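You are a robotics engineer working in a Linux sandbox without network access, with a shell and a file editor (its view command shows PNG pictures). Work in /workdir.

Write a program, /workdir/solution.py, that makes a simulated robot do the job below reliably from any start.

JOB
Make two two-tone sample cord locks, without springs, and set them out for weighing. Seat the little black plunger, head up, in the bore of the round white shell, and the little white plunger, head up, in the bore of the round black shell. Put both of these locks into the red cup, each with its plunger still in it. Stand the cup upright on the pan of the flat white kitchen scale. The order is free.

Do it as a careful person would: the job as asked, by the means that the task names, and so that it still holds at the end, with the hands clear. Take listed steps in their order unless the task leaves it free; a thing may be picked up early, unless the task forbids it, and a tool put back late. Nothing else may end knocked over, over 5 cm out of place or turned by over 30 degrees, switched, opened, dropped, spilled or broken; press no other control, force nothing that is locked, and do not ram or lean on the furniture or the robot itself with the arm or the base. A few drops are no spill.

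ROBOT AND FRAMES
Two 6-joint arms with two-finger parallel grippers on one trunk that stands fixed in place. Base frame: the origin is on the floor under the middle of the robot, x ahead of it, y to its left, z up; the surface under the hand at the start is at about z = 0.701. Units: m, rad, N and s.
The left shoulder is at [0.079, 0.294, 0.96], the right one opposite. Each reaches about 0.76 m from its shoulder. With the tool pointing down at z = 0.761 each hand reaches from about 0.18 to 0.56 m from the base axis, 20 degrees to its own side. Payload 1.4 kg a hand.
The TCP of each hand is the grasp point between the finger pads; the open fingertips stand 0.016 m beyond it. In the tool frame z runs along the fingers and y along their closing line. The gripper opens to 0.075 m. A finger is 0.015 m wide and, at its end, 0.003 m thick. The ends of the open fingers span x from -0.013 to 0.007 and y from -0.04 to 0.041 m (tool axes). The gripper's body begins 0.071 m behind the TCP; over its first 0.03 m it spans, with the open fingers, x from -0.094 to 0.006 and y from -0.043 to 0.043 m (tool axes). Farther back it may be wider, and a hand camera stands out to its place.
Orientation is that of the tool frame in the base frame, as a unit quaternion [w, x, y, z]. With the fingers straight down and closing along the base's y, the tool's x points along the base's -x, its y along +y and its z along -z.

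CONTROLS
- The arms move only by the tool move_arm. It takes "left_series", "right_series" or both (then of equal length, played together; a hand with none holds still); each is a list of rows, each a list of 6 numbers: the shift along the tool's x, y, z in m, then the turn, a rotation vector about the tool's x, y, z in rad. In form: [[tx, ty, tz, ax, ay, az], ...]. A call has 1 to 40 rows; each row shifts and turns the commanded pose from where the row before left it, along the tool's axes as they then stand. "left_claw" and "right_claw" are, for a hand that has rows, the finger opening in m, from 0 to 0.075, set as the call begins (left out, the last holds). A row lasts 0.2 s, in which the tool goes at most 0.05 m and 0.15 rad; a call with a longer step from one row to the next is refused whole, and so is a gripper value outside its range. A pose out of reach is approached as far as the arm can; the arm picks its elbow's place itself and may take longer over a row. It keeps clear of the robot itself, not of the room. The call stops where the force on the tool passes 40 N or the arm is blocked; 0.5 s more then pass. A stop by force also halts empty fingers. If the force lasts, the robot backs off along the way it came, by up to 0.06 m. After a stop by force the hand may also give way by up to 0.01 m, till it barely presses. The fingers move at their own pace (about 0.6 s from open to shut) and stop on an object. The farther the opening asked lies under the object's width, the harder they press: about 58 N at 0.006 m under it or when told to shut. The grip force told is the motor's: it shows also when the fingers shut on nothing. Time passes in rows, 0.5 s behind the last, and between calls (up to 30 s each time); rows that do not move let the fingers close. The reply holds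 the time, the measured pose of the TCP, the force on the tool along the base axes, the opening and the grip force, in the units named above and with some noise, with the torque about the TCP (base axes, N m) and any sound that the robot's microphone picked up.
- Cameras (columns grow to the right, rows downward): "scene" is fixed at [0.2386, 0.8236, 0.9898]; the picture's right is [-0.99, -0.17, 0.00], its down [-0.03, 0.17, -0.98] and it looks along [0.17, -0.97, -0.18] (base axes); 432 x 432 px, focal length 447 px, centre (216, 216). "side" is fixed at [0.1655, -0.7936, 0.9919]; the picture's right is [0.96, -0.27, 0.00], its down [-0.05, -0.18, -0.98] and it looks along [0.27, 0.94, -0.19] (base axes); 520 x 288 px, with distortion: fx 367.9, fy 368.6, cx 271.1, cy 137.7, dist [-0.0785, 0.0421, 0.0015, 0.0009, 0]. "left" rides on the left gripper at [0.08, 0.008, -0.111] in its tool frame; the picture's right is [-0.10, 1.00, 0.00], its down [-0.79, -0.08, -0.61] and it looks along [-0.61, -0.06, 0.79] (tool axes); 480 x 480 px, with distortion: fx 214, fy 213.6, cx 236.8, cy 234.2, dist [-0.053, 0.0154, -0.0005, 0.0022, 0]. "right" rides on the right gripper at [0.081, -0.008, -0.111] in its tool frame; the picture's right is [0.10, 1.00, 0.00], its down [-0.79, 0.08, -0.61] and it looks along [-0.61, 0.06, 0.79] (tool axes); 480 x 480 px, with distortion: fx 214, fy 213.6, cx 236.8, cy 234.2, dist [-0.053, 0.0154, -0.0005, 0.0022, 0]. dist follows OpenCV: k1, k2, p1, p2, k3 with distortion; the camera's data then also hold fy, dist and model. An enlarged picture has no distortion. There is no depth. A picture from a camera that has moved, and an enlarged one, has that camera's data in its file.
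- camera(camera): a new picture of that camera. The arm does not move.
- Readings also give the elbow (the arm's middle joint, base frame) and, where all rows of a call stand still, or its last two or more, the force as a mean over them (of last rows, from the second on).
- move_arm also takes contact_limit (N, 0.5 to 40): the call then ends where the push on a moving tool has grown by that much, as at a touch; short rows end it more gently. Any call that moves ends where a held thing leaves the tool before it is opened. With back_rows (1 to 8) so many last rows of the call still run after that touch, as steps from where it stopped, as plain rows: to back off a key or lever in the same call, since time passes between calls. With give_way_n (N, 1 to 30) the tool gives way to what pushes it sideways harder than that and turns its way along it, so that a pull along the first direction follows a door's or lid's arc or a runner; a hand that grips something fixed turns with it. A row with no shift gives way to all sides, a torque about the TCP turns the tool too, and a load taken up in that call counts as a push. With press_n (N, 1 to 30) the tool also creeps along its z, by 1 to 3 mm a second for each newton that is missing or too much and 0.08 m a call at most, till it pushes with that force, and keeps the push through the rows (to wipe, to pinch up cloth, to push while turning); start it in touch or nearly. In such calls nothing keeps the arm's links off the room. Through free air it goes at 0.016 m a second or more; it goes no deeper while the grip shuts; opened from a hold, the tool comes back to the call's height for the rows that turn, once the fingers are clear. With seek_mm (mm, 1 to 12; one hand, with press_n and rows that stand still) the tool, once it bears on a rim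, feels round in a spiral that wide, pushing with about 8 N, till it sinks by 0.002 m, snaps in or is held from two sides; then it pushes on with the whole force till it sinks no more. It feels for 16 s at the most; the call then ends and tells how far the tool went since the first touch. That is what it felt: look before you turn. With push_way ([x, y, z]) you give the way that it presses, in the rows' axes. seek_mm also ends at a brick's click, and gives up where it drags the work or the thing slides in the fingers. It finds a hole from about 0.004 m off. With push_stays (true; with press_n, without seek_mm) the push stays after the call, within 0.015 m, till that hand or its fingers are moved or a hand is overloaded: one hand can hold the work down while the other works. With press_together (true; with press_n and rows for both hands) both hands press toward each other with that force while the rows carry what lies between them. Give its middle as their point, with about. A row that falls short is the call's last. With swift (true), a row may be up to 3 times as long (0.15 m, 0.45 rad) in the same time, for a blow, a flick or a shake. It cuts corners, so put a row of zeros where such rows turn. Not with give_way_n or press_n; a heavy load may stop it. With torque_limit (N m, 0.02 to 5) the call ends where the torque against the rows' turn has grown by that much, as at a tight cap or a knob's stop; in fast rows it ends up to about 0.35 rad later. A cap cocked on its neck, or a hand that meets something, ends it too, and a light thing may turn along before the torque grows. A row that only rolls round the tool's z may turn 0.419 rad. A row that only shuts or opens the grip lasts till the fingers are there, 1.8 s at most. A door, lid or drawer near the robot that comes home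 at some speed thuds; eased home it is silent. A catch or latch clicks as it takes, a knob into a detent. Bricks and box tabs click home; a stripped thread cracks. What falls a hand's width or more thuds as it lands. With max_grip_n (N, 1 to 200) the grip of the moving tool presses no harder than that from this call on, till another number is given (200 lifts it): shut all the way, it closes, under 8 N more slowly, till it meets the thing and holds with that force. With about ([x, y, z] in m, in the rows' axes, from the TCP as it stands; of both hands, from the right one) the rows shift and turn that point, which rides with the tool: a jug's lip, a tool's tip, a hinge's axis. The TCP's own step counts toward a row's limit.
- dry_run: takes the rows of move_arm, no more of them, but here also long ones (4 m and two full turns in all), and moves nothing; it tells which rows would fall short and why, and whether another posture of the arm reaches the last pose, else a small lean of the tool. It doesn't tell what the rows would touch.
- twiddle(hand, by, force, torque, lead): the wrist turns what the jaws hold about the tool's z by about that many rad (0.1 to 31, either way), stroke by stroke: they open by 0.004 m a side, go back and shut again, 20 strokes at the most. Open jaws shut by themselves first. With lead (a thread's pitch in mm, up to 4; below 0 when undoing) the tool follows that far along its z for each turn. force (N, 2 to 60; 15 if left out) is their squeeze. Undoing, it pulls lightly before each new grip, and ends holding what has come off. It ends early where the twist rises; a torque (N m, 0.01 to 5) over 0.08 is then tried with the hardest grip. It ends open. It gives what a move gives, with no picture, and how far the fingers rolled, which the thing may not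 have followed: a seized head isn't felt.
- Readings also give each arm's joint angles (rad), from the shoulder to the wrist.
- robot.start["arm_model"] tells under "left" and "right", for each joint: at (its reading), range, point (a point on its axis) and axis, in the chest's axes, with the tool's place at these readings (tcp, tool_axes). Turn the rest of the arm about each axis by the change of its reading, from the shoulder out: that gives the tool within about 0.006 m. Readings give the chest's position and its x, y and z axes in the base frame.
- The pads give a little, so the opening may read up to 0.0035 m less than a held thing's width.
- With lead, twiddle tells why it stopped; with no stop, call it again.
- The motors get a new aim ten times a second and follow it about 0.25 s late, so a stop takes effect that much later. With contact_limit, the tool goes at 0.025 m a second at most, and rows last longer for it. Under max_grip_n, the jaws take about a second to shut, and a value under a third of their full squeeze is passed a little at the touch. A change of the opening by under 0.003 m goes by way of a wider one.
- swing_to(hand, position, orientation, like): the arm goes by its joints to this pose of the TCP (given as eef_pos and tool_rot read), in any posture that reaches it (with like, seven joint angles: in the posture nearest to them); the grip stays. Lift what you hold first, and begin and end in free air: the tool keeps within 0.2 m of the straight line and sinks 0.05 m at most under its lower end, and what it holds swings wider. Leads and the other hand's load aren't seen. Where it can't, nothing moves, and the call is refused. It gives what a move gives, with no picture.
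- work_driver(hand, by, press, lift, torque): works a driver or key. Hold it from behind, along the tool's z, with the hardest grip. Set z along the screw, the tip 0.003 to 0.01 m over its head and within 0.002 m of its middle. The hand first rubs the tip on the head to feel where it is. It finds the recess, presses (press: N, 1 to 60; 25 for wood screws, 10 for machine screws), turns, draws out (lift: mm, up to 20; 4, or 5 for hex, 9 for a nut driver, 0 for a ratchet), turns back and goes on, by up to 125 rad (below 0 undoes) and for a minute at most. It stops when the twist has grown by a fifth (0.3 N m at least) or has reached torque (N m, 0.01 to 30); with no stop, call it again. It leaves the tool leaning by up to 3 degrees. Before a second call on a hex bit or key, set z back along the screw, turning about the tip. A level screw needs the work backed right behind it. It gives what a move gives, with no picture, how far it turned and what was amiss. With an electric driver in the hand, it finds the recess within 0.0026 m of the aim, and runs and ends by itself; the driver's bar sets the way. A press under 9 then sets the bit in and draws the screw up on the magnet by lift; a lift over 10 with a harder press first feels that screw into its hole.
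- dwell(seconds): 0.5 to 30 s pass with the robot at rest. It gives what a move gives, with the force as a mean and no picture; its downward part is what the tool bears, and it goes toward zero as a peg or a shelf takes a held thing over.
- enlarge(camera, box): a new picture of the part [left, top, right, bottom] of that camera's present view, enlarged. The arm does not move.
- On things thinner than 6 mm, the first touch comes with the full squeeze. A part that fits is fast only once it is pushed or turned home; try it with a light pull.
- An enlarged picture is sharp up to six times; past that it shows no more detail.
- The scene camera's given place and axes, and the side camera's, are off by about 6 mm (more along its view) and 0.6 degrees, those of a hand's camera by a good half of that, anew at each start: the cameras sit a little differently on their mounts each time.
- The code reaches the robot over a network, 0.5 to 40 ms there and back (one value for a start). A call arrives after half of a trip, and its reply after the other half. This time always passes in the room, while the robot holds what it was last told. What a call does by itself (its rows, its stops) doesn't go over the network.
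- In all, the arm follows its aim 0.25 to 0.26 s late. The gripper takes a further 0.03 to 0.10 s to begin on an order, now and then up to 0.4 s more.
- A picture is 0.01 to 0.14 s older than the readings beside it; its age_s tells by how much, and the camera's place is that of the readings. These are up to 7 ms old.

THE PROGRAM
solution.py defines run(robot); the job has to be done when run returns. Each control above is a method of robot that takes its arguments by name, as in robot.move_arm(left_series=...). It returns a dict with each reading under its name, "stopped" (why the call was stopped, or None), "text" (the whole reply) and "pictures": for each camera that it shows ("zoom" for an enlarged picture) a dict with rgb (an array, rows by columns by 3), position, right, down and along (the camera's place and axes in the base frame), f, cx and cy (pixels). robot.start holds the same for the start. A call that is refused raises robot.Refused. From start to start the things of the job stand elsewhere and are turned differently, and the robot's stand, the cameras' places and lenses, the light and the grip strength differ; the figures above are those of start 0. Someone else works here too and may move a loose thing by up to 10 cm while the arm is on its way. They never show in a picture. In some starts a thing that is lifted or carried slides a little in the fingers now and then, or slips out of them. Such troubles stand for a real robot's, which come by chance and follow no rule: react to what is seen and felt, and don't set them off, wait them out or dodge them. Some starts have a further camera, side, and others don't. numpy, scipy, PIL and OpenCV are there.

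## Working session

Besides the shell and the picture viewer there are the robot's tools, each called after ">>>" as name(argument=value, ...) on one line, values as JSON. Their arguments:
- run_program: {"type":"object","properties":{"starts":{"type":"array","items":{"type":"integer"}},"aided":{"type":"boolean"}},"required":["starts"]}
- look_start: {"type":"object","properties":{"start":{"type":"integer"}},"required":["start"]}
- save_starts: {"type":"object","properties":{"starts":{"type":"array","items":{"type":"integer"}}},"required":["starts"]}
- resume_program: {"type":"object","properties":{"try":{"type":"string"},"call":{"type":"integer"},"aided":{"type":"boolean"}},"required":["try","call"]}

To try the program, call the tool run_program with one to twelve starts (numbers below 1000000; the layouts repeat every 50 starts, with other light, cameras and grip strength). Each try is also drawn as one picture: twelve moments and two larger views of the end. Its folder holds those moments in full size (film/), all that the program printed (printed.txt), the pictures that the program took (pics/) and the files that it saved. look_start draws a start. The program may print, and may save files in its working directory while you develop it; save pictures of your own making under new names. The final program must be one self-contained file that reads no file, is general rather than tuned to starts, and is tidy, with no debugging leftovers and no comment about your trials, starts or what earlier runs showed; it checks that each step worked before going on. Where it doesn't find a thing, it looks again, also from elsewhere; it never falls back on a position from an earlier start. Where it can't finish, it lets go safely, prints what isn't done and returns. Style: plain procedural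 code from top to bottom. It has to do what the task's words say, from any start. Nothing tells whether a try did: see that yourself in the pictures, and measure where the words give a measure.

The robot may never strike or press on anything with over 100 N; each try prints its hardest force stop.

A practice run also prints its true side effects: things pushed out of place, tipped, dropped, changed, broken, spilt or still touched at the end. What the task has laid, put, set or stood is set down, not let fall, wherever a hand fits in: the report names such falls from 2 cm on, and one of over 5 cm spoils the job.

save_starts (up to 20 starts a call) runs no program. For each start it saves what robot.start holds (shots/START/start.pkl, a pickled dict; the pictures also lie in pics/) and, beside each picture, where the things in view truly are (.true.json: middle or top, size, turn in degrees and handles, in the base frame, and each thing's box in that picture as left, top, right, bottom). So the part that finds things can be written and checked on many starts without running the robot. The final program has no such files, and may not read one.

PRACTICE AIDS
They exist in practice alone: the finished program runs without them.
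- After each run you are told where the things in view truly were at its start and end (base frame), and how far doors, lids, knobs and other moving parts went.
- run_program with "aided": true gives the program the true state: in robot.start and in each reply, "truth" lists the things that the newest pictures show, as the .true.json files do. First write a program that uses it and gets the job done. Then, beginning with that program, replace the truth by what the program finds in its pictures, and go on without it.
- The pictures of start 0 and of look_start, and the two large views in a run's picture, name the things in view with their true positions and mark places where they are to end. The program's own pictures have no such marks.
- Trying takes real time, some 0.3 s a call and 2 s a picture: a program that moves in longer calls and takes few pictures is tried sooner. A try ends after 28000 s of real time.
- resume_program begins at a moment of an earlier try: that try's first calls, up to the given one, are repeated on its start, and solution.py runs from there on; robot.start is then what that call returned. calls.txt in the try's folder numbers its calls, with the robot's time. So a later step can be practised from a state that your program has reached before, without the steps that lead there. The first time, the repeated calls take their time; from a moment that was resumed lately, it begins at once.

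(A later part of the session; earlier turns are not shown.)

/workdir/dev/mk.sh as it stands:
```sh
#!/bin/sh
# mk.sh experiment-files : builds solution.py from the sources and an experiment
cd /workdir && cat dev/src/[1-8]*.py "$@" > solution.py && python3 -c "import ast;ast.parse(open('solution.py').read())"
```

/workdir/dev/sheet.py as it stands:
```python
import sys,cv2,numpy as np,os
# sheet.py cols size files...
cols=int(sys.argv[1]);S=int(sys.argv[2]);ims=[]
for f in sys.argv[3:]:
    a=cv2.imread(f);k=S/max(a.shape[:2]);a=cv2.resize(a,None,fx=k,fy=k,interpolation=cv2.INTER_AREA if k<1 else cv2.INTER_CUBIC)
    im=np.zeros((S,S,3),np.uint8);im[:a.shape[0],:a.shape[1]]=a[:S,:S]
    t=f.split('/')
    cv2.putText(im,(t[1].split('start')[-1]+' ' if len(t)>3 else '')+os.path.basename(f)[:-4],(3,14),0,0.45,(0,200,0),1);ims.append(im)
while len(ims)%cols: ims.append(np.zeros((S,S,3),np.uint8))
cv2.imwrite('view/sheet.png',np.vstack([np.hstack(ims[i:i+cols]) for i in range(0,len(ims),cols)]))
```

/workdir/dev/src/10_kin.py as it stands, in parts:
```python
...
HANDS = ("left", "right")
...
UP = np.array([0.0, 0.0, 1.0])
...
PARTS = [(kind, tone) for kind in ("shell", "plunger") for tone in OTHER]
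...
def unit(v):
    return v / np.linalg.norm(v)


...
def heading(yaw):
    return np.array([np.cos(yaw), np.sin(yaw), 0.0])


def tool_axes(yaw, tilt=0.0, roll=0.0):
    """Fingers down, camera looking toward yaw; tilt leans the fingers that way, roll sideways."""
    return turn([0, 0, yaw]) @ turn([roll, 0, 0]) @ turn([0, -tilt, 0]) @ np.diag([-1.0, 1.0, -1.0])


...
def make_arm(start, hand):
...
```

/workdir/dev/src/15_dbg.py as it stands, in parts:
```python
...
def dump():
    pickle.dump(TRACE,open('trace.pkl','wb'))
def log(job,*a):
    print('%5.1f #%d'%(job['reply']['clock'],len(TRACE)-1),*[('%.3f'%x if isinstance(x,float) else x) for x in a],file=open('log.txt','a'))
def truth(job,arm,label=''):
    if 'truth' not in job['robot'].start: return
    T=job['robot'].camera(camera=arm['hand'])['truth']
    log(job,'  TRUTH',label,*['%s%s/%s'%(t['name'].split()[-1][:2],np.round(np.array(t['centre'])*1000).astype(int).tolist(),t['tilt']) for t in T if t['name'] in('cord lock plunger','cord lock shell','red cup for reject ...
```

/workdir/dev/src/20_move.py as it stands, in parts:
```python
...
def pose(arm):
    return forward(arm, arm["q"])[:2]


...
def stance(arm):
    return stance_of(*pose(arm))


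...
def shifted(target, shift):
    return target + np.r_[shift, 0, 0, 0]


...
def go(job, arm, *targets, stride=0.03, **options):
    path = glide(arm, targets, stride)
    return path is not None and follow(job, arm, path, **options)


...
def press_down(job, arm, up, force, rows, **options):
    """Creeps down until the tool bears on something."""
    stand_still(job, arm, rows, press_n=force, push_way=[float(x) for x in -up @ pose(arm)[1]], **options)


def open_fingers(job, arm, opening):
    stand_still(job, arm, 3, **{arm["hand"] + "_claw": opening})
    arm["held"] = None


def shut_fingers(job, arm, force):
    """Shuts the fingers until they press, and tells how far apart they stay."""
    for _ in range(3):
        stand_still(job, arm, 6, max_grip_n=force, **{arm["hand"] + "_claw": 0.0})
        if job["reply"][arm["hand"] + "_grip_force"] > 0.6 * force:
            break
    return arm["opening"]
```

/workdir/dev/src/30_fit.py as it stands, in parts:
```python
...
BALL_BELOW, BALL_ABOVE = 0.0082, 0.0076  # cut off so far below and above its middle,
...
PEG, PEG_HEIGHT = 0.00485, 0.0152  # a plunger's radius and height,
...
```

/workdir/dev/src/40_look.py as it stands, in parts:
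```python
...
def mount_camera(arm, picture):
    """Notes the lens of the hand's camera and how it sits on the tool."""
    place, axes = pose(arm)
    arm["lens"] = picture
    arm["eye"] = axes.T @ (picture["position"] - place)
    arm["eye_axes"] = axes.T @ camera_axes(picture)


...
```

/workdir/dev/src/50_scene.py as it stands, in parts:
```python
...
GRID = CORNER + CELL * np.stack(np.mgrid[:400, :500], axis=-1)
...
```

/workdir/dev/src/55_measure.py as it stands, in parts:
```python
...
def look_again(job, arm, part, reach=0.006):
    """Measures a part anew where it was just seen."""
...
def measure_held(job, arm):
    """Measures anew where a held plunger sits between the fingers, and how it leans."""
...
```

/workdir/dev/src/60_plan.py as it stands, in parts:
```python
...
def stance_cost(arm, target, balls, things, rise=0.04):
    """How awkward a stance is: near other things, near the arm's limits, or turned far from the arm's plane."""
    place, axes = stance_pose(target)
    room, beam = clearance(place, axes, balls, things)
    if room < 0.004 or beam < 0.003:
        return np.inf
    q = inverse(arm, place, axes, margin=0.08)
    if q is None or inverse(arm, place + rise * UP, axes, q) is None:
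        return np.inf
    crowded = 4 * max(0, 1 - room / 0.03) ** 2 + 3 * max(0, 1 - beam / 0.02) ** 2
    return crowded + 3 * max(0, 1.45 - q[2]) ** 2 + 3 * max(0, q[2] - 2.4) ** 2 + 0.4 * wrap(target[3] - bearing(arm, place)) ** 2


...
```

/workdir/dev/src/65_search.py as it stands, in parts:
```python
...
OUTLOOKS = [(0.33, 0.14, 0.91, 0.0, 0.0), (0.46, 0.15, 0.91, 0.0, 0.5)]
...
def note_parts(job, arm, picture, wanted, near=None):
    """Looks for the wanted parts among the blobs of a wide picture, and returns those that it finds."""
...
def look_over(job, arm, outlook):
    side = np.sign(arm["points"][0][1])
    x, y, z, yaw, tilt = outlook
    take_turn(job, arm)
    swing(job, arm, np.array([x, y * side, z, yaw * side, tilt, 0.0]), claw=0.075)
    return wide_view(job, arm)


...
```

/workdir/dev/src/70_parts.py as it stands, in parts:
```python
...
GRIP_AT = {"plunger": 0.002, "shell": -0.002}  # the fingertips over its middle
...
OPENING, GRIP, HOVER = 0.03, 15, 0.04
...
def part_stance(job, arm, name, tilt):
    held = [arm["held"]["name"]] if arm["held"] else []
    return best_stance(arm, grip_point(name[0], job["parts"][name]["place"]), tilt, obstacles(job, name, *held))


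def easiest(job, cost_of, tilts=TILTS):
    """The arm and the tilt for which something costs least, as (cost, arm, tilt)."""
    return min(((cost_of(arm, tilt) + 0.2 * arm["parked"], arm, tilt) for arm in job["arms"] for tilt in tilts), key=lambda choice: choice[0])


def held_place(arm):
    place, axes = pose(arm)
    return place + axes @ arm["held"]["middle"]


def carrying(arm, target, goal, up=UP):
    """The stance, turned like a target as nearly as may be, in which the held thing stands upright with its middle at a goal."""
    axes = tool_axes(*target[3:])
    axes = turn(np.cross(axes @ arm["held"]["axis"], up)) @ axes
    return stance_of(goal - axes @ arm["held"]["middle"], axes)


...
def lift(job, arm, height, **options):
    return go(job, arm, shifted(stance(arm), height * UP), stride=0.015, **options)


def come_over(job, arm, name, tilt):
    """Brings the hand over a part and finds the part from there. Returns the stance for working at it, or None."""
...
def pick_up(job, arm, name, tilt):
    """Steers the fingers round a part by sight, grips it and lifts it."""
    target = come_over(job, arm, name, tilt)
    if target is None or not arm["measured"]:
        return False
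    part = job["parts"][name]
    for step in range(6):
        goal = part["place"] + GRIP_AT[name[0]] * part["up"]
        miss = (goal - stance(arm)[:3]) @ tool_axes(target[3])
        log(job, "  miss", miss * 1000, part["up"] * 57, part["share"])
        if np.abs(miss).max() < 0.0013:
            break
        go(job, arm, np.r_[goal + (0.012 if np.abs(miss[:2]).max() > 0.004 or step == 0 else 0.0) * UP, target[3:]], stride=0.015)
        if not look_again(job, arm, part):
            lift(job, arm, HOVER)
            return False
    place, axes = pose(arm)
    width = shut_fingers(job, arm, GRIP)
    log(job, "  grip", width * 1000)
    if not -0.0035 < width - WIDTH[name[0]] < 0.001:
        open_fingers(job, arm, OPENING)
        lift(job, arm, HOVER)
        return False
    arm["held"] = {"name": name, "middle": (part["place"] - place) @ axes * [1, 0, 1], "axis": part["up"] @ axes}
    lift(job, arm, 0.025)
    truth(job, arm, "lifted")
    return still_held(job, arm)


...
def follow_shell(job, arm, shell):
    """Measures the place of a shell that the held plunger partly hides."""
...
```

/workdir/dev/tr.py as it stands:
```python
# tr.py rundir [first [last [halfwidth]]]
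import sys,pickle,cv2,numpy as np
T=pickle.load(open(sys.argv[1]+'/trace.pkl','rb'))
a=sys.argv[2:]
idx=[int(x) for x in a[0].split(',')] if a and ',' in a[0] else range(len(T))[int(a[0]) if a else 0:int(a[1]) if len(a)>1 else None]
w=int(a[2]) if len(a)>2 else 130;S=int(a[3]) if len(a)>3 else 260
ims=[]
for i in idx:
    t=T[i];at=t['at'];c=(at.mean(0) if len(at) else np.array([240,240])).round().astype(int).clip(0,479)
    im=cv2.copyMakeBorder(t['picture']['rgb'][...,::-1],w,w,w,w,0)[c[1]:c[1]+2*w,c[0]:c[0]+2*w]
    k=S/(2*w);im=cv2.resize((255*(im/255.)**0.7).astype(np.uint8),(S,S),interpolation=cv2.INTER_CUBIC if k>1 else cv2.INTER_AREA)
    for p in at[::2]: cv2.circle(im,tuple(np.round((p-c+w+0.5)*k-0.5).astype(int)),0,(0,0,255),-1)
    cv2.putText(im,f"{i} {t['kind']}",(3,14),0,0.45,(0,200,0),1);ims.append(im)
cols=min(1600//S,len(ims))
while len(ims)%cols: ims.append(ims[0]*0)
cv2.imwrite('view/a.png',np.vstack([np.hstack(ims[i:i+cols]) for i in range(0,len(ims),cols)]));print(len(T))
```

```bash
cd /workdir; cat runs/026_start0/log.txt | cut -c1-200; grep "STOP\|WAY" runs/025_start*/log.txt | cut -c1-330; python3 dev/sheet.py 4 400 $(ls runs/026_start0/pics/*zoom.png | tail -n 8)
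```

```text
  4.1 #0   blob [235. 107. 709.] ('shell', 'black', array([237., 109., 715.]), 0.87, None)
  4.1 #1   blob [335.  60. 709.] ('shell', 'white', array([336.,  61., 710.]), 0.94, None)
  4.1 #2   blob [305. -12. 709.] ('plunger', 'black', array([308., -17., 699.]), 0.91, None)
  4.1 #3   blob [ 283. -131.  709.] ('plunger', 'white', array([ 284., -131.,  704.]), 0.87, None)
  4.1 #3 over left ('plunger', 'white') 0.193 [ 0.28 -0.13  0.71 -1.09  0.2   0.  ]
  8.3 #4   blob [ 287. -135.  709.] ('plunger', 'white', array([ 286., -131.,  711.]), 0.86, None)
  8.3 #4   miss [-0.33  3.41 39.56] [ 0.26  2.02 56.96] 0.863
  9.6 #5   miss [-5.86  3.64  9.06] [ 0.38  1.35 56.98] 0.837
 10.4 #6   miss [ 1.45 -0.61 10.55] [ 0.11  2.17 56.96] 0.842
 11.2 #7   miss [ 3.47 -1.37  4.28] [-0.38  3.69 56.88] 0.857
 12.0 #8   miss [ 1.41 -1.26 -0.59] [-0.16  2.72 56.93] 0.850
 12.8 #9   miss [-6.83 -0.17 -4.72] [-0.04  2.07 56.96] 0.801
 17.0 #10   grip 0.000
 19.6 #10 over left ('shell', 'black') 0.089 [ 0.24  0.11  0.71 -1.27  0.2   0.  ]
 22.8 #11   blob [243. 108. 709.] ('shell', 'black', array([243., 110., 707.]), 0.87, None)
runs/025_start2/log.txt:115.1 #31   STOP None ["left hand out of reach, approached as far as the arm can: row 1 (row 1: the arm can't take that pose from this posture; short by 0.0 m and 0.052 rad)"]
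runs/025_start3/log.txt: 71.2 #32   STOP stopped in row 3 (left hand): it sank and bears again, or is held from two sides; the commanded pose is now the measured one []
```

View /workdir/view/sheet.png

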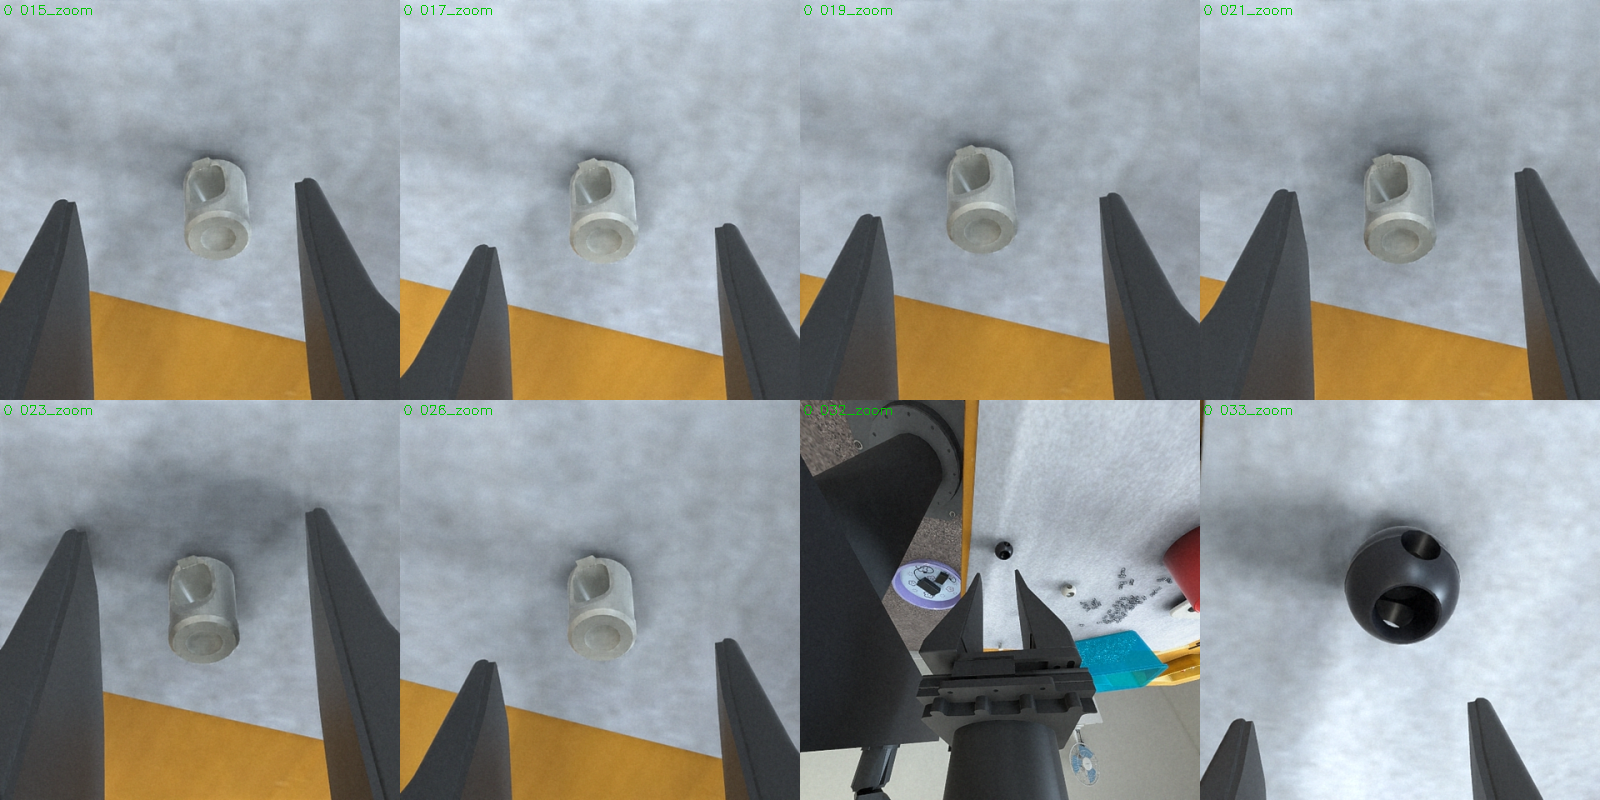

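```bash
cd /workdir; python3 - <<'E'
def sub(f,a,b):
    s=open(f).read(); assert s.count(a)==1,(f,a,s.count(a)); open(f,'w').write(s.replace(a,b))
A='dev/src/70_parts.py'
s=open(A).read()
a=s.index('    for step in range(6):\n        goal');b=s.index('    place, axes = pose(arm)\n    width')
s=s[:a]+'''    for step in range(9):
        goal = part["place"] + GRIP_AT[name[0]] * part["up"]
        miss = (goal - stance(arm)[:3]) @ tool_axes(target[3])
        log(job, "  miss", miss * 1000, part["up"] * 57, part["share"])
        if np.all(np.abs(miss) < np.array([0.0016, 0.002, 0.0011]) * (1 + 0.12 * step)):
            break
        go(job, arm, np.r_[goal + (0.008 if step == 0 else 0.0) * UP, target[3:]], stride=0.015)
        if step == 8 or not look_again(job, arm, part):
            lift(job, arm, HOVER)
            return False
'''+s[b:]
open(A,'w').write(s)
sub('dev/src/60_plan.py','3 * max(0, 1.45 - q[2]) ** 2','5 * max(0, 1.6 - q[2]) ** 2')
E
cat > dev/exp_0.py <<'E'


def start_job(robot):
    job = {"robot": robot, "reply": robot.start, "arms": [make_arm(robot.start, hand) for hand in HANDS], "parts": {},
           "cup": None, "scale": None, "bowls": np.zeros((0, 4)), "box": np.zeros((0, 4)), "bare": np.zeros(GRID.shape[:2], bool)}
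    for arm in job["arms"]:
        mount_camera(arm, robot.start["pictures"][arm["hand"]])
    return job
def rel(job,arm):
    T=job['robot'].camera(camera=arm['hand'])['truth'];P=held_place(arm)
    f=lambda n:min((t for t in T if t['name']==n),key=lambda t:np.linalg.norm(t['centre']-P),default=dict(centre=[0,0,0],tilt=-1))
    a,b=f('cord lock plunger'),f('cord lock shell');d=1000*(np.array(a['centre'])-b['centre'])
    return 'd %.0f dz %.0f t %d %d'%(np.hypot(*d[:2]),d[2],a['tilt'],b['tilt'])
E
cat > dev/exp_b.py <<'E'
def by_seek(job,arm,shell,target):
    over = lambda gap: shell["place"] + (BALL_ABOVE + gap + PEG_HEIGHT / 2) * shell["up"]
    for k in range(4):
        go(job, arm, *[carrying(arm, target, over(g), shell["up"]) for g in ((0.011,0.001) if k else (0.001,))], stride=0.005)
        follow_shell(job, arm, shell)
        miss = (over(0.001) - held_place(arm)) @ tool_axes(target[3])
        if np.linalg.norm(miss[:2]) < 0.0016: break
    press_down(job, arm, shell["up"], 3, 3, seek_mm=3)
    return 'seek k%d %s at %s %s'%(k,(miss*1000).round(1),((held_place(arm) - over(0.0)) @ tool_axes(target[3])*1000).round(1),rel(job,arm))
def by_tilt(job,arm,shell,target,side):
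    up=shell['up'];w=heading(target[3]+side);w=unit(w-up*(w@up));TH=0.25
    ax=np.cos(TH)*up+np.sin(TH)*w;out=np.cos(TH)*w-np.sin(TH)*up
    low=lambda x,z:shell['place']+up*(BALL_ABOVE+z)+w*x-PEG*out+ax*(PEG_HEIGHT/2-0.002)
    at=lambda x,z:carrying(arm,target,low(x,z),ax)
    for k in range(3):
        go(job,arm,*([at(-0.002,0.012)] if k else []),at(0,0.005),stride=0.005)
        follow_shell(job, arm, shell)
        miss=(low(0,0.005)-held_place(arm))@tool_axes(target[3])
        if np.linalg.norm(miss[:2]) < 0.003: break
    go(job,arm,at(0.001,0),at(0.002,-0.004),at(0.0075,-0.007),stride=0.002)
    m='tilt%d k%d %s at %s %s'%(side,k,(miss*1000).round(1),((held_place(arm)-low(0.0075,-0.007))@tool_axes(target[3])*1000).round(1),rel(job,arm))
    goal=shell['place']+up*(BALL_ABOVE-0.009+PEG_HEIGHT/2-0.002)+0.001*w
    go(job,arm,carrying(arm,target,goal,up),stride=0.002)
    return m+' | %s %s'%(((held_place(arm)-goal)@tool_axes(target[3])*1000).round(1),rel(job,arm))
def run(robot):
    job=start_job(robot)
    try:
        for arm in job['arms'][::-1]: note_parts(job,arm,look_over(job,arm,OUTLOOKS[0]),[n for n in PARTS if n not in job['parts']])
        job['cup']={'place':np.array([t['centre'] for t in robot.start['truth'] if t['name'].startswith('red cup')][0])}
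        name=('shell','black');plunger=('plunger','white')
        costs = lambda arm, tilt: [part_stance(job, arm, n, tilt)[0] for n in (name, plunger)]
        cost, arm, tilt = easiest(job, lambda arm, tilt: np.dot(costs(arm, tilt), [1.0, 0.5]),(0.3,0.4,0.5))
        for _ in range(2):
            if pick_up(job,arm,plunger,tilt): break
        shell=job['parts'][name]
        for trial in range(15):
            target=come_over(job,arm,name,tilt)
            if target is None: log(job,'R none');return
            shell=job['parts'][name]
            go(job, arm, carrying(arm, target, shell["place"] + (BALL_ABOVE + 0.012 + PEG_HEIGHT / 2) * shell["up"], shell["up"]), stride=0.015)
            measure_held(job,arm);look_again(job,arm,shell)
            if trial==0: log(job,'R',arm['hand'],target,'q',arm['q'])
            log(job,'R',by_seek(job,arm,shell,target) if trial%3==0 else by_tilt(job,arm,shell,target,[0,0,np.pi/2][trial%3]))
            if trial<14: go(job,arm,shifted(stance(arm),0.025*UP),stride=0.004)
        open_fingers(job,arm,OPENING);lift(job,arm,0.02);look_again(job,arm,shell);truth(job,arm,'R released')
        for force in (2,6,15):
            shut_fingers(job,arm,15)
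            R=tool_axes(*target[3:])
            go(job,arm,np.r_[shell['place']+UP*0.028,target[3:]]);look_again(job,arm,shell)
            go(job,arm,np.r_[shell['place']+UP*0.018-0.003*R[:,0]*[1,1,0],target[3:]],stride=0.005)
            press_down(job,arm,UP,force,3);log(job,'R pressed',force,(stance(arm)[:3]-shell['place'])*1000)
            lift(job,arm,0.02);open_fingers(job,arm,OPENING);look_again(job,arm,shell);truth(job,arm,'R after')
            if shell['head'] and shell['head']<0.01: break
    finally: dump()
E
dev/mk.sh dev/exp_0.py dev/exp_b.py
```

```text
(no output)
```

>>> run_program(starts=[0,2,3,4], aided=true)

```text
start 0: the program ran to its end; ended at 282 s after 249 calls; force stops 0; side effects: none; picture: runs/027_start0/film.png
truly, at the start (base frame, m): cord lock plunger middle [0.312, -0.017, 0.709], turned -18.0 degrees; shell bore top [0.344, 0.056, 0.702], turned -69.0 degrees; cord lock plunger middle [0.287, -0.134, 0.709], turned 135.0 degrees; shell bore top [0.244, 0.106, 0.702], turned -97.0 degrees; cord lock shell middle [0.244, 0.106, 0.709], turned -97.0 degrees; red cup for rejects middle [0.46, 0.14, 0.734], turned -90.0 degrees; cord lock shell middle [0.344, 0.056, 0.709], turned -69.0 degrees; kitchen scale pan top [0.658, 0.11, 0.719], turned -90.0 degrees; cord lock middle [0.458, 0.279, 0.718], turned 20.0 degrees; cord lock middle [0.473, 0.259, 0.718], turned -3.0 degrees; captive push button middle [0.459, 0.301, 0.724], slid to -0.0 (shut 0.0, open 0.003); cord lock middle [0.491, 0.259, 0.718], turned -14.0 degrees; cord lock middle [0.459, 0.301, 0.717], turned -157.0 degrees; captive push button middle [0.493, 0.266, 0.716], slid to -0.0 (shut 0.0, open 0.003); cord lock middle [0.489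, 0.298, 0.718], turned 122.0 degrees; cord lock middle [0.463, 0.326, 0.718], turned 151.0 degrees
truly, at the end (base frame, m): cord lock plunger middle [0.312, -0.017, 0.709], turned -18.0 degrees; shell bore top [0.344, 0.056, 0.702], turned -69.0 degrees; cord lock plunger middle [0.208, 0.131, 0.708], turned 33.0 degrees; shell bore top [0.22, 0.118, 0.711], turned -2.0 degrees; cord lock shell middle [0.216, 0.123, 0.71], turned -2.0 degrees; red cup for rejects middle [0.46, 0.14, 0.734], turned -90.0 degrees; cord lock shell middle [0.344, 0.056, 0.709], turned -69.0 degrees; kitchen scale pan top [0.658, 0.11, 0.719], turned -90.0 degrees; small spring middle [0.402, 0.094, 0.703], turned -145.0 degrees; small spring middle [0.406, 0.086, 0.703], turned -84.0 degrees; small spring middle [0.418, 0.075, 0.703], turned 104.0 degrees; small spring middle [0.429, 0.078, 0.703], turned -148.0 degrees; small spring middle [0.468, 0.088, 0.703], turned 123.0 degrees; small spring middle [0.482, 0.087, 0.703], turned 60.0 degrees; small spring middle [0.484, 0.06, 0.703], turned -1.0 degrees; cord lock middle [0.473, 0.259, 0.718], turned -3.0 degrees
truly, parts that move: captive push button slides from 0 (shut) to 3 (open) mm: -0 at the start, -0 to -0 on the way, -0 at the end; kitchen scale tare button slides from 0 (shut) to 2 (open) mm: -0 at the start, -0 to -0 on the way, -0 at the end

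start 2: the program ran to its end; ended at 244 s after 257 calls; force stops 0; side effects: none; picture: runs/027_start2/film.png
truly, at the start (base frame, m): cord lock plunger middle [0.303, 0.046, 0.709], turned 101.0 degrees; shell bore top [0.396, 0.047, 0.702], turned 139.0 degrees; cord lock plunger middle [0.333, -0.121, 0.709], turned 163.0 degrees; shell bore top [0.44, 0.181, 0.702], turned -18.0 degrees; cord lock shell middle [0.44, 0.181, 0.709], turned -18.0 degrees; red cup for rejects middle [0.51, 0.14, 0.734], turned -90.0 degrees; cord lock shell middle [0.396, 0.047, 0.709], turned 139.0 degrees; kitchen scale pan top [0.708, 0.11, 0.719], turned -90.0 degrees; cord lock middle [0.508, 0.279, 0.718], turned 20.0 degrees; captive push button middle [0.509, 0.3, 0.724], slid to -0.0 (shut 0.0, open 0.003); cord lock middle [0.523, 0.259, 0.718], turned -3.0 degrees; cord lock middle [0.509, 0.3, 0.717], turned -157.0 degrees; cord lock middle [0.513, 0.326, 0.718], turned 151.0 degrees; cord lock middle [0.541, 0.259, 0.718], turned -14.0 degrees; cord lock middle [0.539, 0.298, 0.718], turned 122.0 degrees; cord lock middle [0.532, 0.324, 0.718], turned 180.0 degrees
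truly, at the end (base frame, m): cord lock plunger middle [0.303, 0.046, 0.709], turned 101.0 degrees; shell bore top [0.396, 0.047, 0.702], turned 139.0 degrees; cord lock plunger middle [0.44, 0.182, 0.708], turned -85.0 degrees; shell bore top [0.424, 0.184, 0.711], turned -142.0 degrees; cord lock shell middle [0.43, 0.183, 0.71], turned -142.0 degrees; red cup for rejects middle [0.51, 0.14, 0.734], turned -90.0 degrees; cord lock shell middle [0.396, 0.047, 0.709], turned 139.0 degrees; kitchen scale pan top [0.708, 0.11, 0.719], turned -90.0 degrees; small spring middle [0.456, 0.086, 0.703], turned -84.0 degrees; cord lock middle [0.508, 0.279, 0.718], turned 20.0 degrees; cord lock middle [0.523, 0.259, 0.718], turned -3.0 degrees; cord lock middle [0.509, 0.3, 0.717], turned -157.0 degrees; cord lock middle [0.541, 0.259, 0.718], turned -14.0 degrees; cord lock middle [0.539, 0.298, 0.718], turned 122.0 degrees; cord lock middle [0.513, 0.326, 0.718], turned 151.0 degrees; cord lock middle [0.558, 0.281, 0.718], turned -173.0 degrees
truly, parts that move: captive push button slides from 0 (shut) to 3 (open) mm: -0 at the start, -0 to -0 on the way, -0 at the end; kitchen scale tare button slides from 0 (shut) to 2 (open) mm: -0 at the start, -0 to -0 on the way, -0 at the end

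start 3: the program ran to its end; ended at 281 s after 254 calls; force stops 0; side effects: none; picture: runs/027_start3/film.png
truly, at the start (base frame, m): cord lock plunger middle [0.282, 0.036, 0.709], turned -89.0 degrees; shell bore top [0.288, 0.262, 0.702], turned 109.0 degrees; cord lock plunger middle [0.269, -0.068, 0.709], turned -19.0 degrees; shell bore top [0.399, 0.109, 0.702], turned 107.0 degrees; cord lock shell middle [0.399, 0.109, 0.709], turned 107.0 degrees; red cup for rejects middle [0.51, 0.19, 0.734], turned -90.0 degrees; cord lock shell middle [0.288, 0.262, 0.709], turned 109.0 degrees; kitchen scale pan top [0.708, 0.16, 0.719], turned -90.0 degrees; cord lock middle [0.508, 0.329, 0.718], turned 20.0 degrees; cord lock middle [0.509, 0.35, 0.717], turned -157.0 degrees; cord lock middle [0.523, 0.309, 0.718], turned -3.0 degrees; cord lock middle [0.513, 0.376, 0.718], turned 151.0 degrees; cord lock middle [0.541, 0.309, 0.718], turned -14.0 degrees; cord lock middle [0.532, 0.374, 0.718], turned 180.0 degrees; cord lock middle [0.539, 0.348, 0.718], turned 122.0 degrees; cord lock middle [0.527, 0.398, 0.718], turned -66.0 degrees
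truly, at the end (base frame, m): cord lock plunger middle [0.282, 0.036, 0.709], turned -89.0 degrees; shell bore top [0.288, 0.262, 0.702], turned 109.0 degrees; cord lock plunger middle [0.444, 0.104, 0.706], turned 154.0 degrees; shell bore top [0.41, 0.103, 0.702], turned 81.0 degrees; cord lock shell middle [0.41, 0.103, 0.709], turned 81.0 degrees; red cup for rejects middle [0.51, 0.19, 0.734], turned -90.0 degrees; cord lock shell middle [0.288, 0.262, 0.709], turned 109.0 degrees; kitchen scale pan top [0.708, 0.16, 0.719], turned -90.0 degrees; small spring middle [0.438, 0.075, 0.703], turned -76.0 degrees; small spring middle [0.452, 0.083, 0.703], turned 48.0 degrees; small spring middle [0.446, 0.068, 0.703], turned -4.0 degrees; small spring middle [0.455, 0.076, 0.703], turned -121.0 degrees; small spring middle [0.456, 0.136, 0.703], turned -84.0 degrees; small spring middle [0.452, 0.144, 0.703], turned -145.0 degrees; small spring middle [0.468, 0.125, 0.703], turned 104.0 degrees; small spring middle [0.465, 0.076, 0.703], turned 47.0 degrees
truly, parts that move: captive push button slides from 0 (shut) to 3 (open) mm: -0 at the start, -0 to -0 on the way, -0 at the end; kitchen scale tare button slides from 0 (shut) to 2 (open) mm: -0 at the start, -0 to -0 on the way, -0 at the end

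start 4: the program ran to its end; ended at 273 s after 243 calls; force stops 0; side effects: none; picture: runs/027_start4/film.png
truly, at the start (base frame, m): cord lock plunger middle [0.288, -0.077, 0.709], turned -18.0 degrees; shell bore top [0.245, 0.185, 0.702], turned -74.0 degrees; cord lock plunger middle [0.298, 0.069, 0.709], turned -80.0 degrees; shell bore top [0.319, 0.193, 0.702], turned -51.0 degrees; cord lock shell middle [0.319, 0.193, 0.709], turned -51.0 degrees; red cup for rejects middle [0.47, 0.197, 0.734], turned -179.0 degrees; cord lock shell middle [0.245, 0.185, 0.709], turned -74.0 degrees; kitchen scale pan top [0.658, 0.16, 0.719], turned -90.0 degrees; captive push button middle [0.459, 0.35, 0.724], slid to -0.0 (shut 0.0, open 0.003); cord lock middle [0.463, 0.376, 0.718], turned 151.0 degrees; cord lock middle [0.459, 0.35, 0.717], turned -157.0 degrees; cord lock middle [0.458, 0.329, 0.718], turned 20.0 degrees; cord lock middle [0.477, 0.398, 0.718], turned -66.0 degrees; cord lock middle [0.482, 0.374, 0.718], turned 180.0 degrees; captive push button middle [0.472, 0.317, 0.716], slid to -0.0 (shut 0.0, open 0.003); cord lock middle [0.473, 0.309, 0.718], turned -3.0 degrees
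truly, at the end (base frame, m): cord lock plunger middle [0.288, -0.077, 0.709], turned -18.0 degrees; shell bore top [0.245, 0.185, 0.702], turned -74.0 degrees; cord lock plunger middle [0.337, 0.195, 0.711], turned -55.0 degrees; shell bore top [0.337, 0.196, 0.702], turned -94.0 degrees; cord lock shell middle [0.337, 0.196, 0.709], turned -94.0 degrees; red cup for rejects middle [0.479, 0.195, 0.734], turned -179.0 degrees; cord lock shell middle [0.245, 0.185, 0.709], turned -74.0 degrees; kitchen scale pan top [0.658, 0.16, 0.719], turned -90.0 degrees; cord lock middle [0.473, 0.309, 0.718], turned -3.0 degrees; cord lock middle [0.458, 0.329, 0.718], turned 20.0 degrees; captive push button middle [0.472, 0.317, 0.716], slid to -0.0 (shut 0.0, open 0.003); cord lock middle [0.491, 0.309, 0.718], turned -14.0 degrees; captive push button middle [0.459, 0.35, 0.724], slid to -0.0 (shut 0.0, open 0.003); cord lock middle [0.459, 0.35, 0.717], turned -157.0 degrees; captive push button middle [0.493, 0.316, 0.716], slid to -0.0 (shut 0.0, open 0.003); cord lock middle [0.489, 0.348, 0.718], turned 122.0 degrees
truly, parts that move: captive push button slides from 0 (shut) to 3 (open) mm: -0 at the start, -0 to -0 on the way, -0 at the end; kitchen scale tare button slides from 0 (shut) to 2 (open) mm: -0 at the start, -0 to -0 on the way, -0 at the end
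```

```bash
cd /workdir; for s in 0 2 3 4; do echo == $s; grep " R " runs/027_start$s/log.txt | cut -d' ' -f3- | sed 's/re\[[^]]*\]\/[0-9]*//; s/  */ /g; s/^#[0-9]* //' | cut -c1-170; done
```

```text
== 0
R left [ 0.25 0.1 0.71 -1.25 0.4 0. ] q [ 0.8 0.39 2.47 0.03 1.44 -0.44]
R seek k0 [ 1.2 -0.7 1.6] at [-7. 3.5 8.5] d 5 dz 12 t 9 1
R tilt0 k0 [ 2.2 -1.8 1.7] at [-2.7 1.6 -1.9] d 3 dz 15 t 14 6 | [-7.6 3.2 -5.3] d 4 dz 13 t 6 4
R tilt1 k1 [-0.1 0.2 -0.9] at [-6.5 0.8 -3.1] d 8 dz 14 t 19 28 | [-5. 0.7 -3.1] d 8 dz 14 t 4 14
R seek k1 [-1.1 -0.9 -1.4] at [-5.4 4.1 11.6] d 13 dz 9 t 9 5
R tilt0 k0 [ 0.5 -0.4 1.6] at [-0.7 1.7 -0.9] d 6 dz 14 t 11 4 | [-5.5 4.8 -4.1] d 9 dz 12 t 5 5
R tilt1 k0 [-0.7 -2.4 -0.9] at [-3.5 -1. -2. ] d 9 dz 12 t 17 8 | [-1.8 0.7 -2.3] d 11 dz 11 t 7 8
R seek k0 [-0.3 -0. 0.4] at [-1.9 2.6 6.7] d 10 dz 13 t 12 1
R tilt0 k0 [ 1. -1.9 1.7] at [-1.5 0.1 -0.2] d 7 dz 16 t 18 1 | [-2.2 3.3 -1.1] d 13 dz 12 t 5 10
R tilt1 k0 [ 0.5 -2.7 -1.1] at [ 1.1 -3.6 -1.9] d 9 dz 12 t 18 13 | [-2.1 -0.3 -2.8] d 9 dz 13 t 7 1
R seek k0 [-1.1 0.9 -0. ] at [-3.1 0.7 6.1] d 9 dz 13 t 10 1
R tilt0 k1 [-0.2 -0.5 -0.2] at [-4.1 -0.1 -1.3] d 3 dz 15 t 21 0 | [-6.6 3. -3.4] d 4 dz 13 t 7 9
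R tilt1 k1 [ 0.8 -1.1 1.4] at [ 0.9 -10.1 -4.5] d 11 dz 11 t 20 18 | [-4.4 -9.3 -3.3] d 12 dz 9 t 10 38
R seek k0 [-0.2 0.2 -1.2] at [-4.3 1.4 13.9] d 2 dz 2 t 20 31
R tilt0 k0 [ 0.1 -0.4 -0. ] at [-2.1 -0.3 0.4] d 1 dz 9 t 22 3 | [-3.4 0.1 -2.2] d 1 dz 7 t 8 8
R tilt1 k0 [ 2.3 -1.2 -2.9] at [ 0.9 0.6 -1.6] d 3 dz 8 t 19 19 | [ 0.2 -0.7 -0.8] d 0 dz 7 t 9 3
 TRUTH R released pl[312, -17, 709]/0 pl[235, 119, 716]/0 sh[236, 119, 709]/0 sh[344, 56, 709]/0
R pressed 2 [ 0.53 -0.28 14.14]
 TRUTH R after pl[312, -17, 709]/0 pl[208, 131, 708]/107 sh[216, 123, 710]/96 sh[344, 56, 709]/0
R pressed 6 [ 1.91 -2.99 10.87]
 TRUTH R after pl[312, -17, 709]/0 pl[208, 131, 708]/107 sh[216, 123, 710]/96 sh[344, 56, 709]/0
R pressed 15 [-1.11 -4.17 1.54]
 TRUTH R after pl[312, -17, 709]/0 pl[208, 131, 708]/107 sh[216, 123, 710]/96 sh[344, 56, 709]/0
== 2
R left [ 0.44 0.18 0.71 -0.46 0.5 0. ] q [ 0.3 0.61 2. 0.17 1.52 -0.16]
R seek k0 [0.3 1.2 2.3] at [-2.1 -3.3 8. ] d 0 dz 6 t 4 0
R tilt0 k0 [0.8 0.1 0.8] at [ 1.9 -1.6 -0.2] d 1 dz 9 t 15 2 | [-1.8 -0.3 -3.6] d 1 dz 8 t 3 1
R tilt1 k0 [-0.7 1.6 -0.7] at [-0.7 1.3 -1.1] d 3 dz 7 t 18 23 | [-1.3 -0.8 -3.4] d 0 dz 7 t 3 1
R seek k1 [-0. -0.7 -0.3] at [-0.7 0.7 9.8] d 0 dz 6 t 3 0
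R tilt0 k0 [-0.5 -1.2 0.2] at [ 1. -1. -0.] d 2 dz 10 t 22 3 | [ 0.1 -0.5 -2.6] d 2 dz 6 t 8 8
R tilt1 k0 [-1.3 0.6 0. ] at [-2.5 -0.2 -1.2] d 2 dz 6 t 17 15 | [-2.9 -2.4 -4.1] d 1 dz 7 t 7 4
R seek k2 [ 1.1 -0.5 1.4] at [-2. 0.3 12. ] d 1 dz 7 t 2 0
R tilt0 k1 [ 1. -1.4 -1.3] at [-1.5 0.1 -0.4] d 1 dz 15 t 15 0 | [-3.7 1. -4.7] d 4 dz 13 t 2 1
R tilt1 k0 [-1.6 1.1 -1.3] at [-1.2 -3.3 -1.4] d 9 dz 13 t 17 2 | [-1. 1.8 -1.4] d 12 dz 9 t 2 49
R seek k0 [-1.4 -0.6 0.2] at [ 0.6 2.1 22.5] d 25 dz 0 t 5 0
R tilt0 k0 [-0.6 -0.1 -0.6] at [-0.2 0.4 -0.5] d 2 dz 16 t 16 0 | [-4.9 0.1 -4.7] d 2 dz 13 t 2 2
R tilt1 k0 [-1.5 2. -1. ] at [-2.5 0.1 -2.6] d 10 dz 12 t 17 13 | [-5.4 -0.4 -5.5] d 9 dz 12 t 7 5
R seek k0 [-0.4 -0. 0.4] at [-2.3 -0.1 8.9] d 1 dz 7 t 4 1
R tilt0 k0 [-0.2 1.3 1.5] at [-0.4 -1. 1. ] d 4 dz 8 t 21 27 | [ 0.3 -0.3 -3.5] d 1 dz 7 t 8 8
R tilt1 k0 [-2.2 1.4 0.7] at [-2.2 0.8 -2.1] d 2 dz 8 t 17 16 | [-2.6 -1.8 -2.9] d 1 dz 6 t 8 7
 TRUTH R released pl[303, 46, 709]/0 pl[413, 195, 716]/0 sh[412, 195, 709]/0 sh[396, 47, 709]/0
R pressed 2 [ 6.86 -3.08 16.57]
 TRUTH R after pl[303, 46, 709]/0 pl[413, 195, 716]/0 sh[413, 195, 709]/0 sh[396, 47, 709]/0
R pressed 6 [ 7.8 -3.24 12.19]
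 TRUTH R after pl[303, 46, 709]/0 pl[440, 182, 708]/107 sh[430, 183, 710]/96 sh[396, 47, 709]/0
R pressed 15 [ 0.54 -1.29 -1.41]
 TRUTH R after pl[303, 46, 709]/0 pl[440, 182, 708]/107 sh[430, 183, 710]/96 sh[396, 47, 709]/0
== 3
R left [ 0.4 0.11 0.71 -0.54 0.3 0. ] q [ 0.51 0.69 1.85 0.37 1.57 -0.03]
R seek k0 [-0.3 0.2 1.3] at [-0.8 -2.1 5.7] d 0 dz 10 t 4 1
R tilt0 k0 [ 0.2 -0.7 -0.1] at [ 2.2 0.2 -3.7] d 1 dz 10 t 19 1 | [-1.3 0.3 -7.3] d 1 dz 10 t 4 0
R tilt1 k0 [ 0.6 0.5 -1.2] at [-0.1 -2.5 -4.5] d 1 dz 12 t 16 5 | [ 0.3 -1.6 -4.9] d 0 dz 10 t 4 1
R seek k0 [ 0.3 1.3 -0.1] at [-1.6 -3. 4.1] d 1 dz 10 t 1 1
R tilt0 k0 [ 0.8 -0.2 2.2] at [ 3.4 0. -3.3] d 0 dz 10 t 17 0 | [-0.6 0.3 -7. ] d 0 dz 10 t 2 1
R tilt1 k0 [ 2.8 -1. 0.8] at [ 1.1 -4.6 -5.6] d 1 dz 13 t 16 1 | [-3.1 -0.6 -6.9] d 1 dz 11 t 5 10
R seek k1 [0.7 0.3 0.4] at [-0.9 0.1 5. ] d 2 dz 11 t 13 1
R tilt0 k0 [-1. 1.6 -1.3] at [ 3.7 -0.1 -3.1] d 0 dz 10 t 6 0 | [-10.5 -1.2 -8.6] d 1 dz 12 t 11 2
R tilt1 k0 [-2. 0.6 -0.9] at [-3.5 -2.9 -5.3] d 1 dz 13 t 16 9 | [-11.9 -1.3 -7.6] d 6 dz 13 t 9 32
R seek k0 [1.2 0.6 0.9] at [-5.3 0.4 6.6] d 2 dz 10 t 12 1
R tilt0 k0 [ 0.1 -0.4 0.3] at [ 0.4 0.6 -2.4] d 1 dz 11 t 8 4 | [-3.5 1.3 -6.2] d 1 dz 11 t 7 1
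R tilt1 k0 [ 0.4 0.1 -0.2] at [-3.9 -1. -4.7] d 3 dz 11 t 16 9 | [-2.6 -1.2 -5.7] d 1 dz 11 t 5 2
R seek k1 [-0.9 -0. -0. ] at [ 0. -0.6 4.9] d 1 dz 10 t 3 1
R tilt0 k0 [ 2.8 -0.5 2.6] at [-5.4 1. -5.5] d 13 dz 10 t 26 2 | [4.5 0. 2.7] d 16 dz 0 t 16 0
R tilt1 k1 [-0.7 -0.4 -1. ] at [-0.7 -5.3 -5.6] d 2 dz 13 t 17 1 | [-6.6 0.8 -7.6] d 2 dz 12 t 11 14
 TRUTH R released pl[282, 36, 709]/0 pl[444, 104, 706]/89 sh[410, 103, 709]/0 sh[288, 262, 709]/0
R pressed 2 [ 2.31 -1.54 9.8 ]
 TRUTH R after pl[282, 36, 709]/0 pl[444, 104, 706]/89 sh[411, 103, 709]/0 sh[288, 262, 709]/0
R pressed 6 [ 2.05 -0.61 7.9 ]
 TRUTH R after pl[282, 36, 709]/0 pl[444, 104, 706]/89 sh[410, 103, 709]/0 sh[288, 262, 709]/0
R pressed 15 [ 9.12 -4.63 6.59]
 TRUTH R after pl[282, 36, 709]/0 pl[444, 104, 706]/89 sh[410, 103, 709]/0 sh[288, 262, 709]/0
== 4
R left [ 0.32 0.19 0.71 -0.4 0.3 0. ] q [0.4 0.38 2.4 0.1 1.57 0. ]
R seek k0 [ 0.1 -0.4 0.6] at [-5.8 1.5 5.7] d 1 dz 9 t 1 0
R tilt0 k0 [2.4 1.1 1.5] at [-1.7 -1.2 0. ] d 2 dz 11 t 20 17 | [-4.1 0. -4.6] d 4 dz 10 t 7 26
R tilt1 k0 [1. 1.5 0.9] at [-3.3 0.4 -3.1] d 2 dz 9 t 15 15 | [-4.6 -2.1 -6.3] d 0 dz 9 t 2 1
R seek k0 [-0.2 -0.1 0.1] at [-5.7 -0. 6.1] d 1 dz 9 t 0 0
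R tilt0 k0 [ 1.7 -1.5 2.2] at [ 3.7 0.6 -4. ] d 5 dz 13 t 18 0 | [ 8.4 1. -5.5] d 10 dz 8 t 5 39
R tilt1 k0 [-0. -0.1 0.7] at [-2.3 0.7 -2.1] d 3 dz 9 t 15 15 | [-4. -2.2 -4.9] d 1 dz 9 t 2 1
R seek k0 [-0.4 0.4 -0.1] at [-5.2 0.2 6.1] d 0 dz 9 t 0 0
R tilt0 k0 [ 2.1 -0.3 1.7] at [ 0.5 -0.6 -1.3] d 12 dz 10 t 21 1 | [-3.8 0.2 -4.5] d 13 dz 7 t 7 0
R tilt1 k0 [2.1 0.4 0.3] at [-2.4 -0.9 -2.6] d 2 dz 9 t 16 10 | [-4.9 -1.6 -4.8] d 0 dz 9 t 5 1
R seek k1 [0.4 0. 0.4] at [-5.8 0.1 6.1] d 0 dz 9 t 0 1
R tilt0 k0 [ 2.7 -0.1 0.4] at [ 0.3 0.8 -5. ] d 16 dz 14 t 29 50 | [ 1.6 -0.5 2.7] d 22 dz 2 t 16 41
R tilt1 k0 [0.3 0.1 0.4] at [-1.6 -4.6 -5.8] d 3 dz 15 t 19 59 | [-22.6 9.9 -8.6] d 9 dz 12 t 3 131
R seek k0 [-0.3 1.1 -0.8] at [-3.2 0.4 6.5] d 1 dz 9 t 2 2
R tilt0 k0 [2.5 0.7 0.7] at [-0.7 -0.9 -2.8] d 2 dz 12 t 29 12 | [-9.2 -3.9 -3.5] d 1 dz 9 t 15 2
R tilt1 k0 [ 1.1 -1.3 0.8] at [-4. 0. -2.9] d 2 dz 9 t 15 14 | [-4.2 -3. -5.2] d 1 dz 9 t 2 0
 TRUTH R released pl[288, -77, 709]/0 pl[335, 196, 716]/0 sh[335, 197, 709]/0 sh[245, 185, 709]/0
R pressed 2 [-0.45 0.58 14.97]
 TRUTH R after pl[288, -77, 709]/0 pl[336, 196, 716]/0 sh[336, 196, 709]/0 sh[245, 185, 709]/0
R pressed 6 [ 0.25 -0.37 11.18]
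 TRUTH R after pl[288, -77, 709]/0 pl[337, 195, 711]/0 sh[337, 196, 709]/0 sh[245, 185, 709]/0
```

```bash
cd /workdir
grep "held\|miss\|grip" runs/027_start0/log.txt | head -24 | cut -c1-130; for s in 2 3 4; do grep "  held" runs/027_start$s/log.txt | sed -n '1p;4p;7p;10p' | cut -c1-130; done; python3 dev/tr.py runs/027_start0 8 26 110 260
```

```text
 13.4 #4   miss [-8.81  3.36 47.01] [ 0.39  1.8  56.97] 0.873
 14.8 #5   miss [-1.83  4.56  5.95] [-1.29  5.84 56.69] 0.862
 15.7 #6   miss [ 0.46 -2.03  0.74] [-0.96  6.39 56.63] 0.867
 18.9 #6   grip 8.500
 23.8 #8   held [  1.29  -0.    18.43 -16.52] [ -2.51  -0.9   25.76 -23.61] 0.589
 47.7 #12   held [ -2.51  -0.    25.76 -23.61] [ -2.61  -0.77  25.92 -23.64] 0.653
 57.7 #16   held [ -2.61  -0.    25.92 -23.64] [ -2.13  -0.21  25.93 -24.88] 0.608
 69.1 #21   held [ -2.13  -0.    25.93 -24.88] [ -1.73  -0.15  25.41 -28.09] 0.637
 94.3 #26   held [ -1.73  -0.    25.41 -28.09] [ -1.44  -0.12  25.08 -27.78] 0.608
104.0 #30   held [ -1.44  -0.    25.08 -27.78] [ -1.46  -0.11  25.1  -28.68] 0.619
113.9 #34   held [ -1.46  -0.    25.1  -28.68] [ -1.4   -0.11  25.05 -28.46] 0.608
137.0 #38   held [ -1.4   -0.    25.05 -28.46] [ -1.44  -0.14  25.17 -27.02] 0.599
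146.8 #42   held [ -1.44  -0.    25.17 -27.02] [ -1.41  -0.13  25.08 -28.92] 0.628
156.7 #46   held [ -1.41  -0.    25.08 -28.92] [ -1.35  -0.13  25.07 -27.26] 0.623
180.1 #50   held [ -1.35  -0.    25.07 -27.26] [ -0.81  -0.16  26.64 -16.7 ] 0.619
192.2 #55   held [ -0.81  -0.    26.64 -16.7 ] [  3.89   0.15  17.41 -20.65] 0.868
204.3 #60   held [  3.89   0.    17.41 -20.65] [  4.85   0.16  16.57 -22.04] 0.864
230.6 #65   held [  4.85   0.    16.57 -22.04] [  4.95  -0.16  17.12 -42.07] 0.724
241.8 #69   held [  4.95  -0.    17.12 -42.07] [  5.03  -0.19  16.87 -41.55] 0.696
 27.2 #9   held [ -0.31  -0.    18.44 -17.2 ] [ -0.39  -0.35  18.19 -18.84] 0.849
 71.2 #22   held [ -0.48  -0.    18.11 -26.16] [ -0.3   -0.16  17.99 -21.48] 0.905
117.1 #36   held [ -0.41  -0.    18.16 -17.72] [ -3.43  -0.35  23.53 -26.14] 0.648
150.4 #51   held [ -4.07  -0.    24.54 -24.72] [ -4.41  -0.28  25.12 -23.32] 0.683
 26.3 #13   held [  0.63  -0.    17.07 -12.16] [ -0.53  -0.16  16.22 -11.1 ] 0.771
 68.6 #25   held [ -0.44  -0.    16.13 -12.35] [ -0.35  -0.25  16.05 -13.83] 0.788
111.1 #37   held [ -0.07  -0.    15.68 -20.49] [ -0.35  -0.47  16.06 -23.96] 0.795
156.7 #50   held [ -0.22  -0.    15.93 -23.34] [ -0.31  -0.45  16.08 -23.09] 0.835
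 26.7 #15   held [ -0.27   0.    17.24 -12.01] [  0.6    0.43  17.13 -14.82] 0.185
 70.0 #27   held [ -0.27   0.    17.24 -12.01] [  0.61   0.33  16.43 -16.2 ] 0.078
112.3 #39   held [ -0.27   0.    17.24 -12.01] [  0.02   0.27  17.78 -14.93] 0.141
155.4 #51   held [ -0.27   0.    17.24 -12.01] [  0.75   0.35  16.47 -15.65] 0.094
79
```

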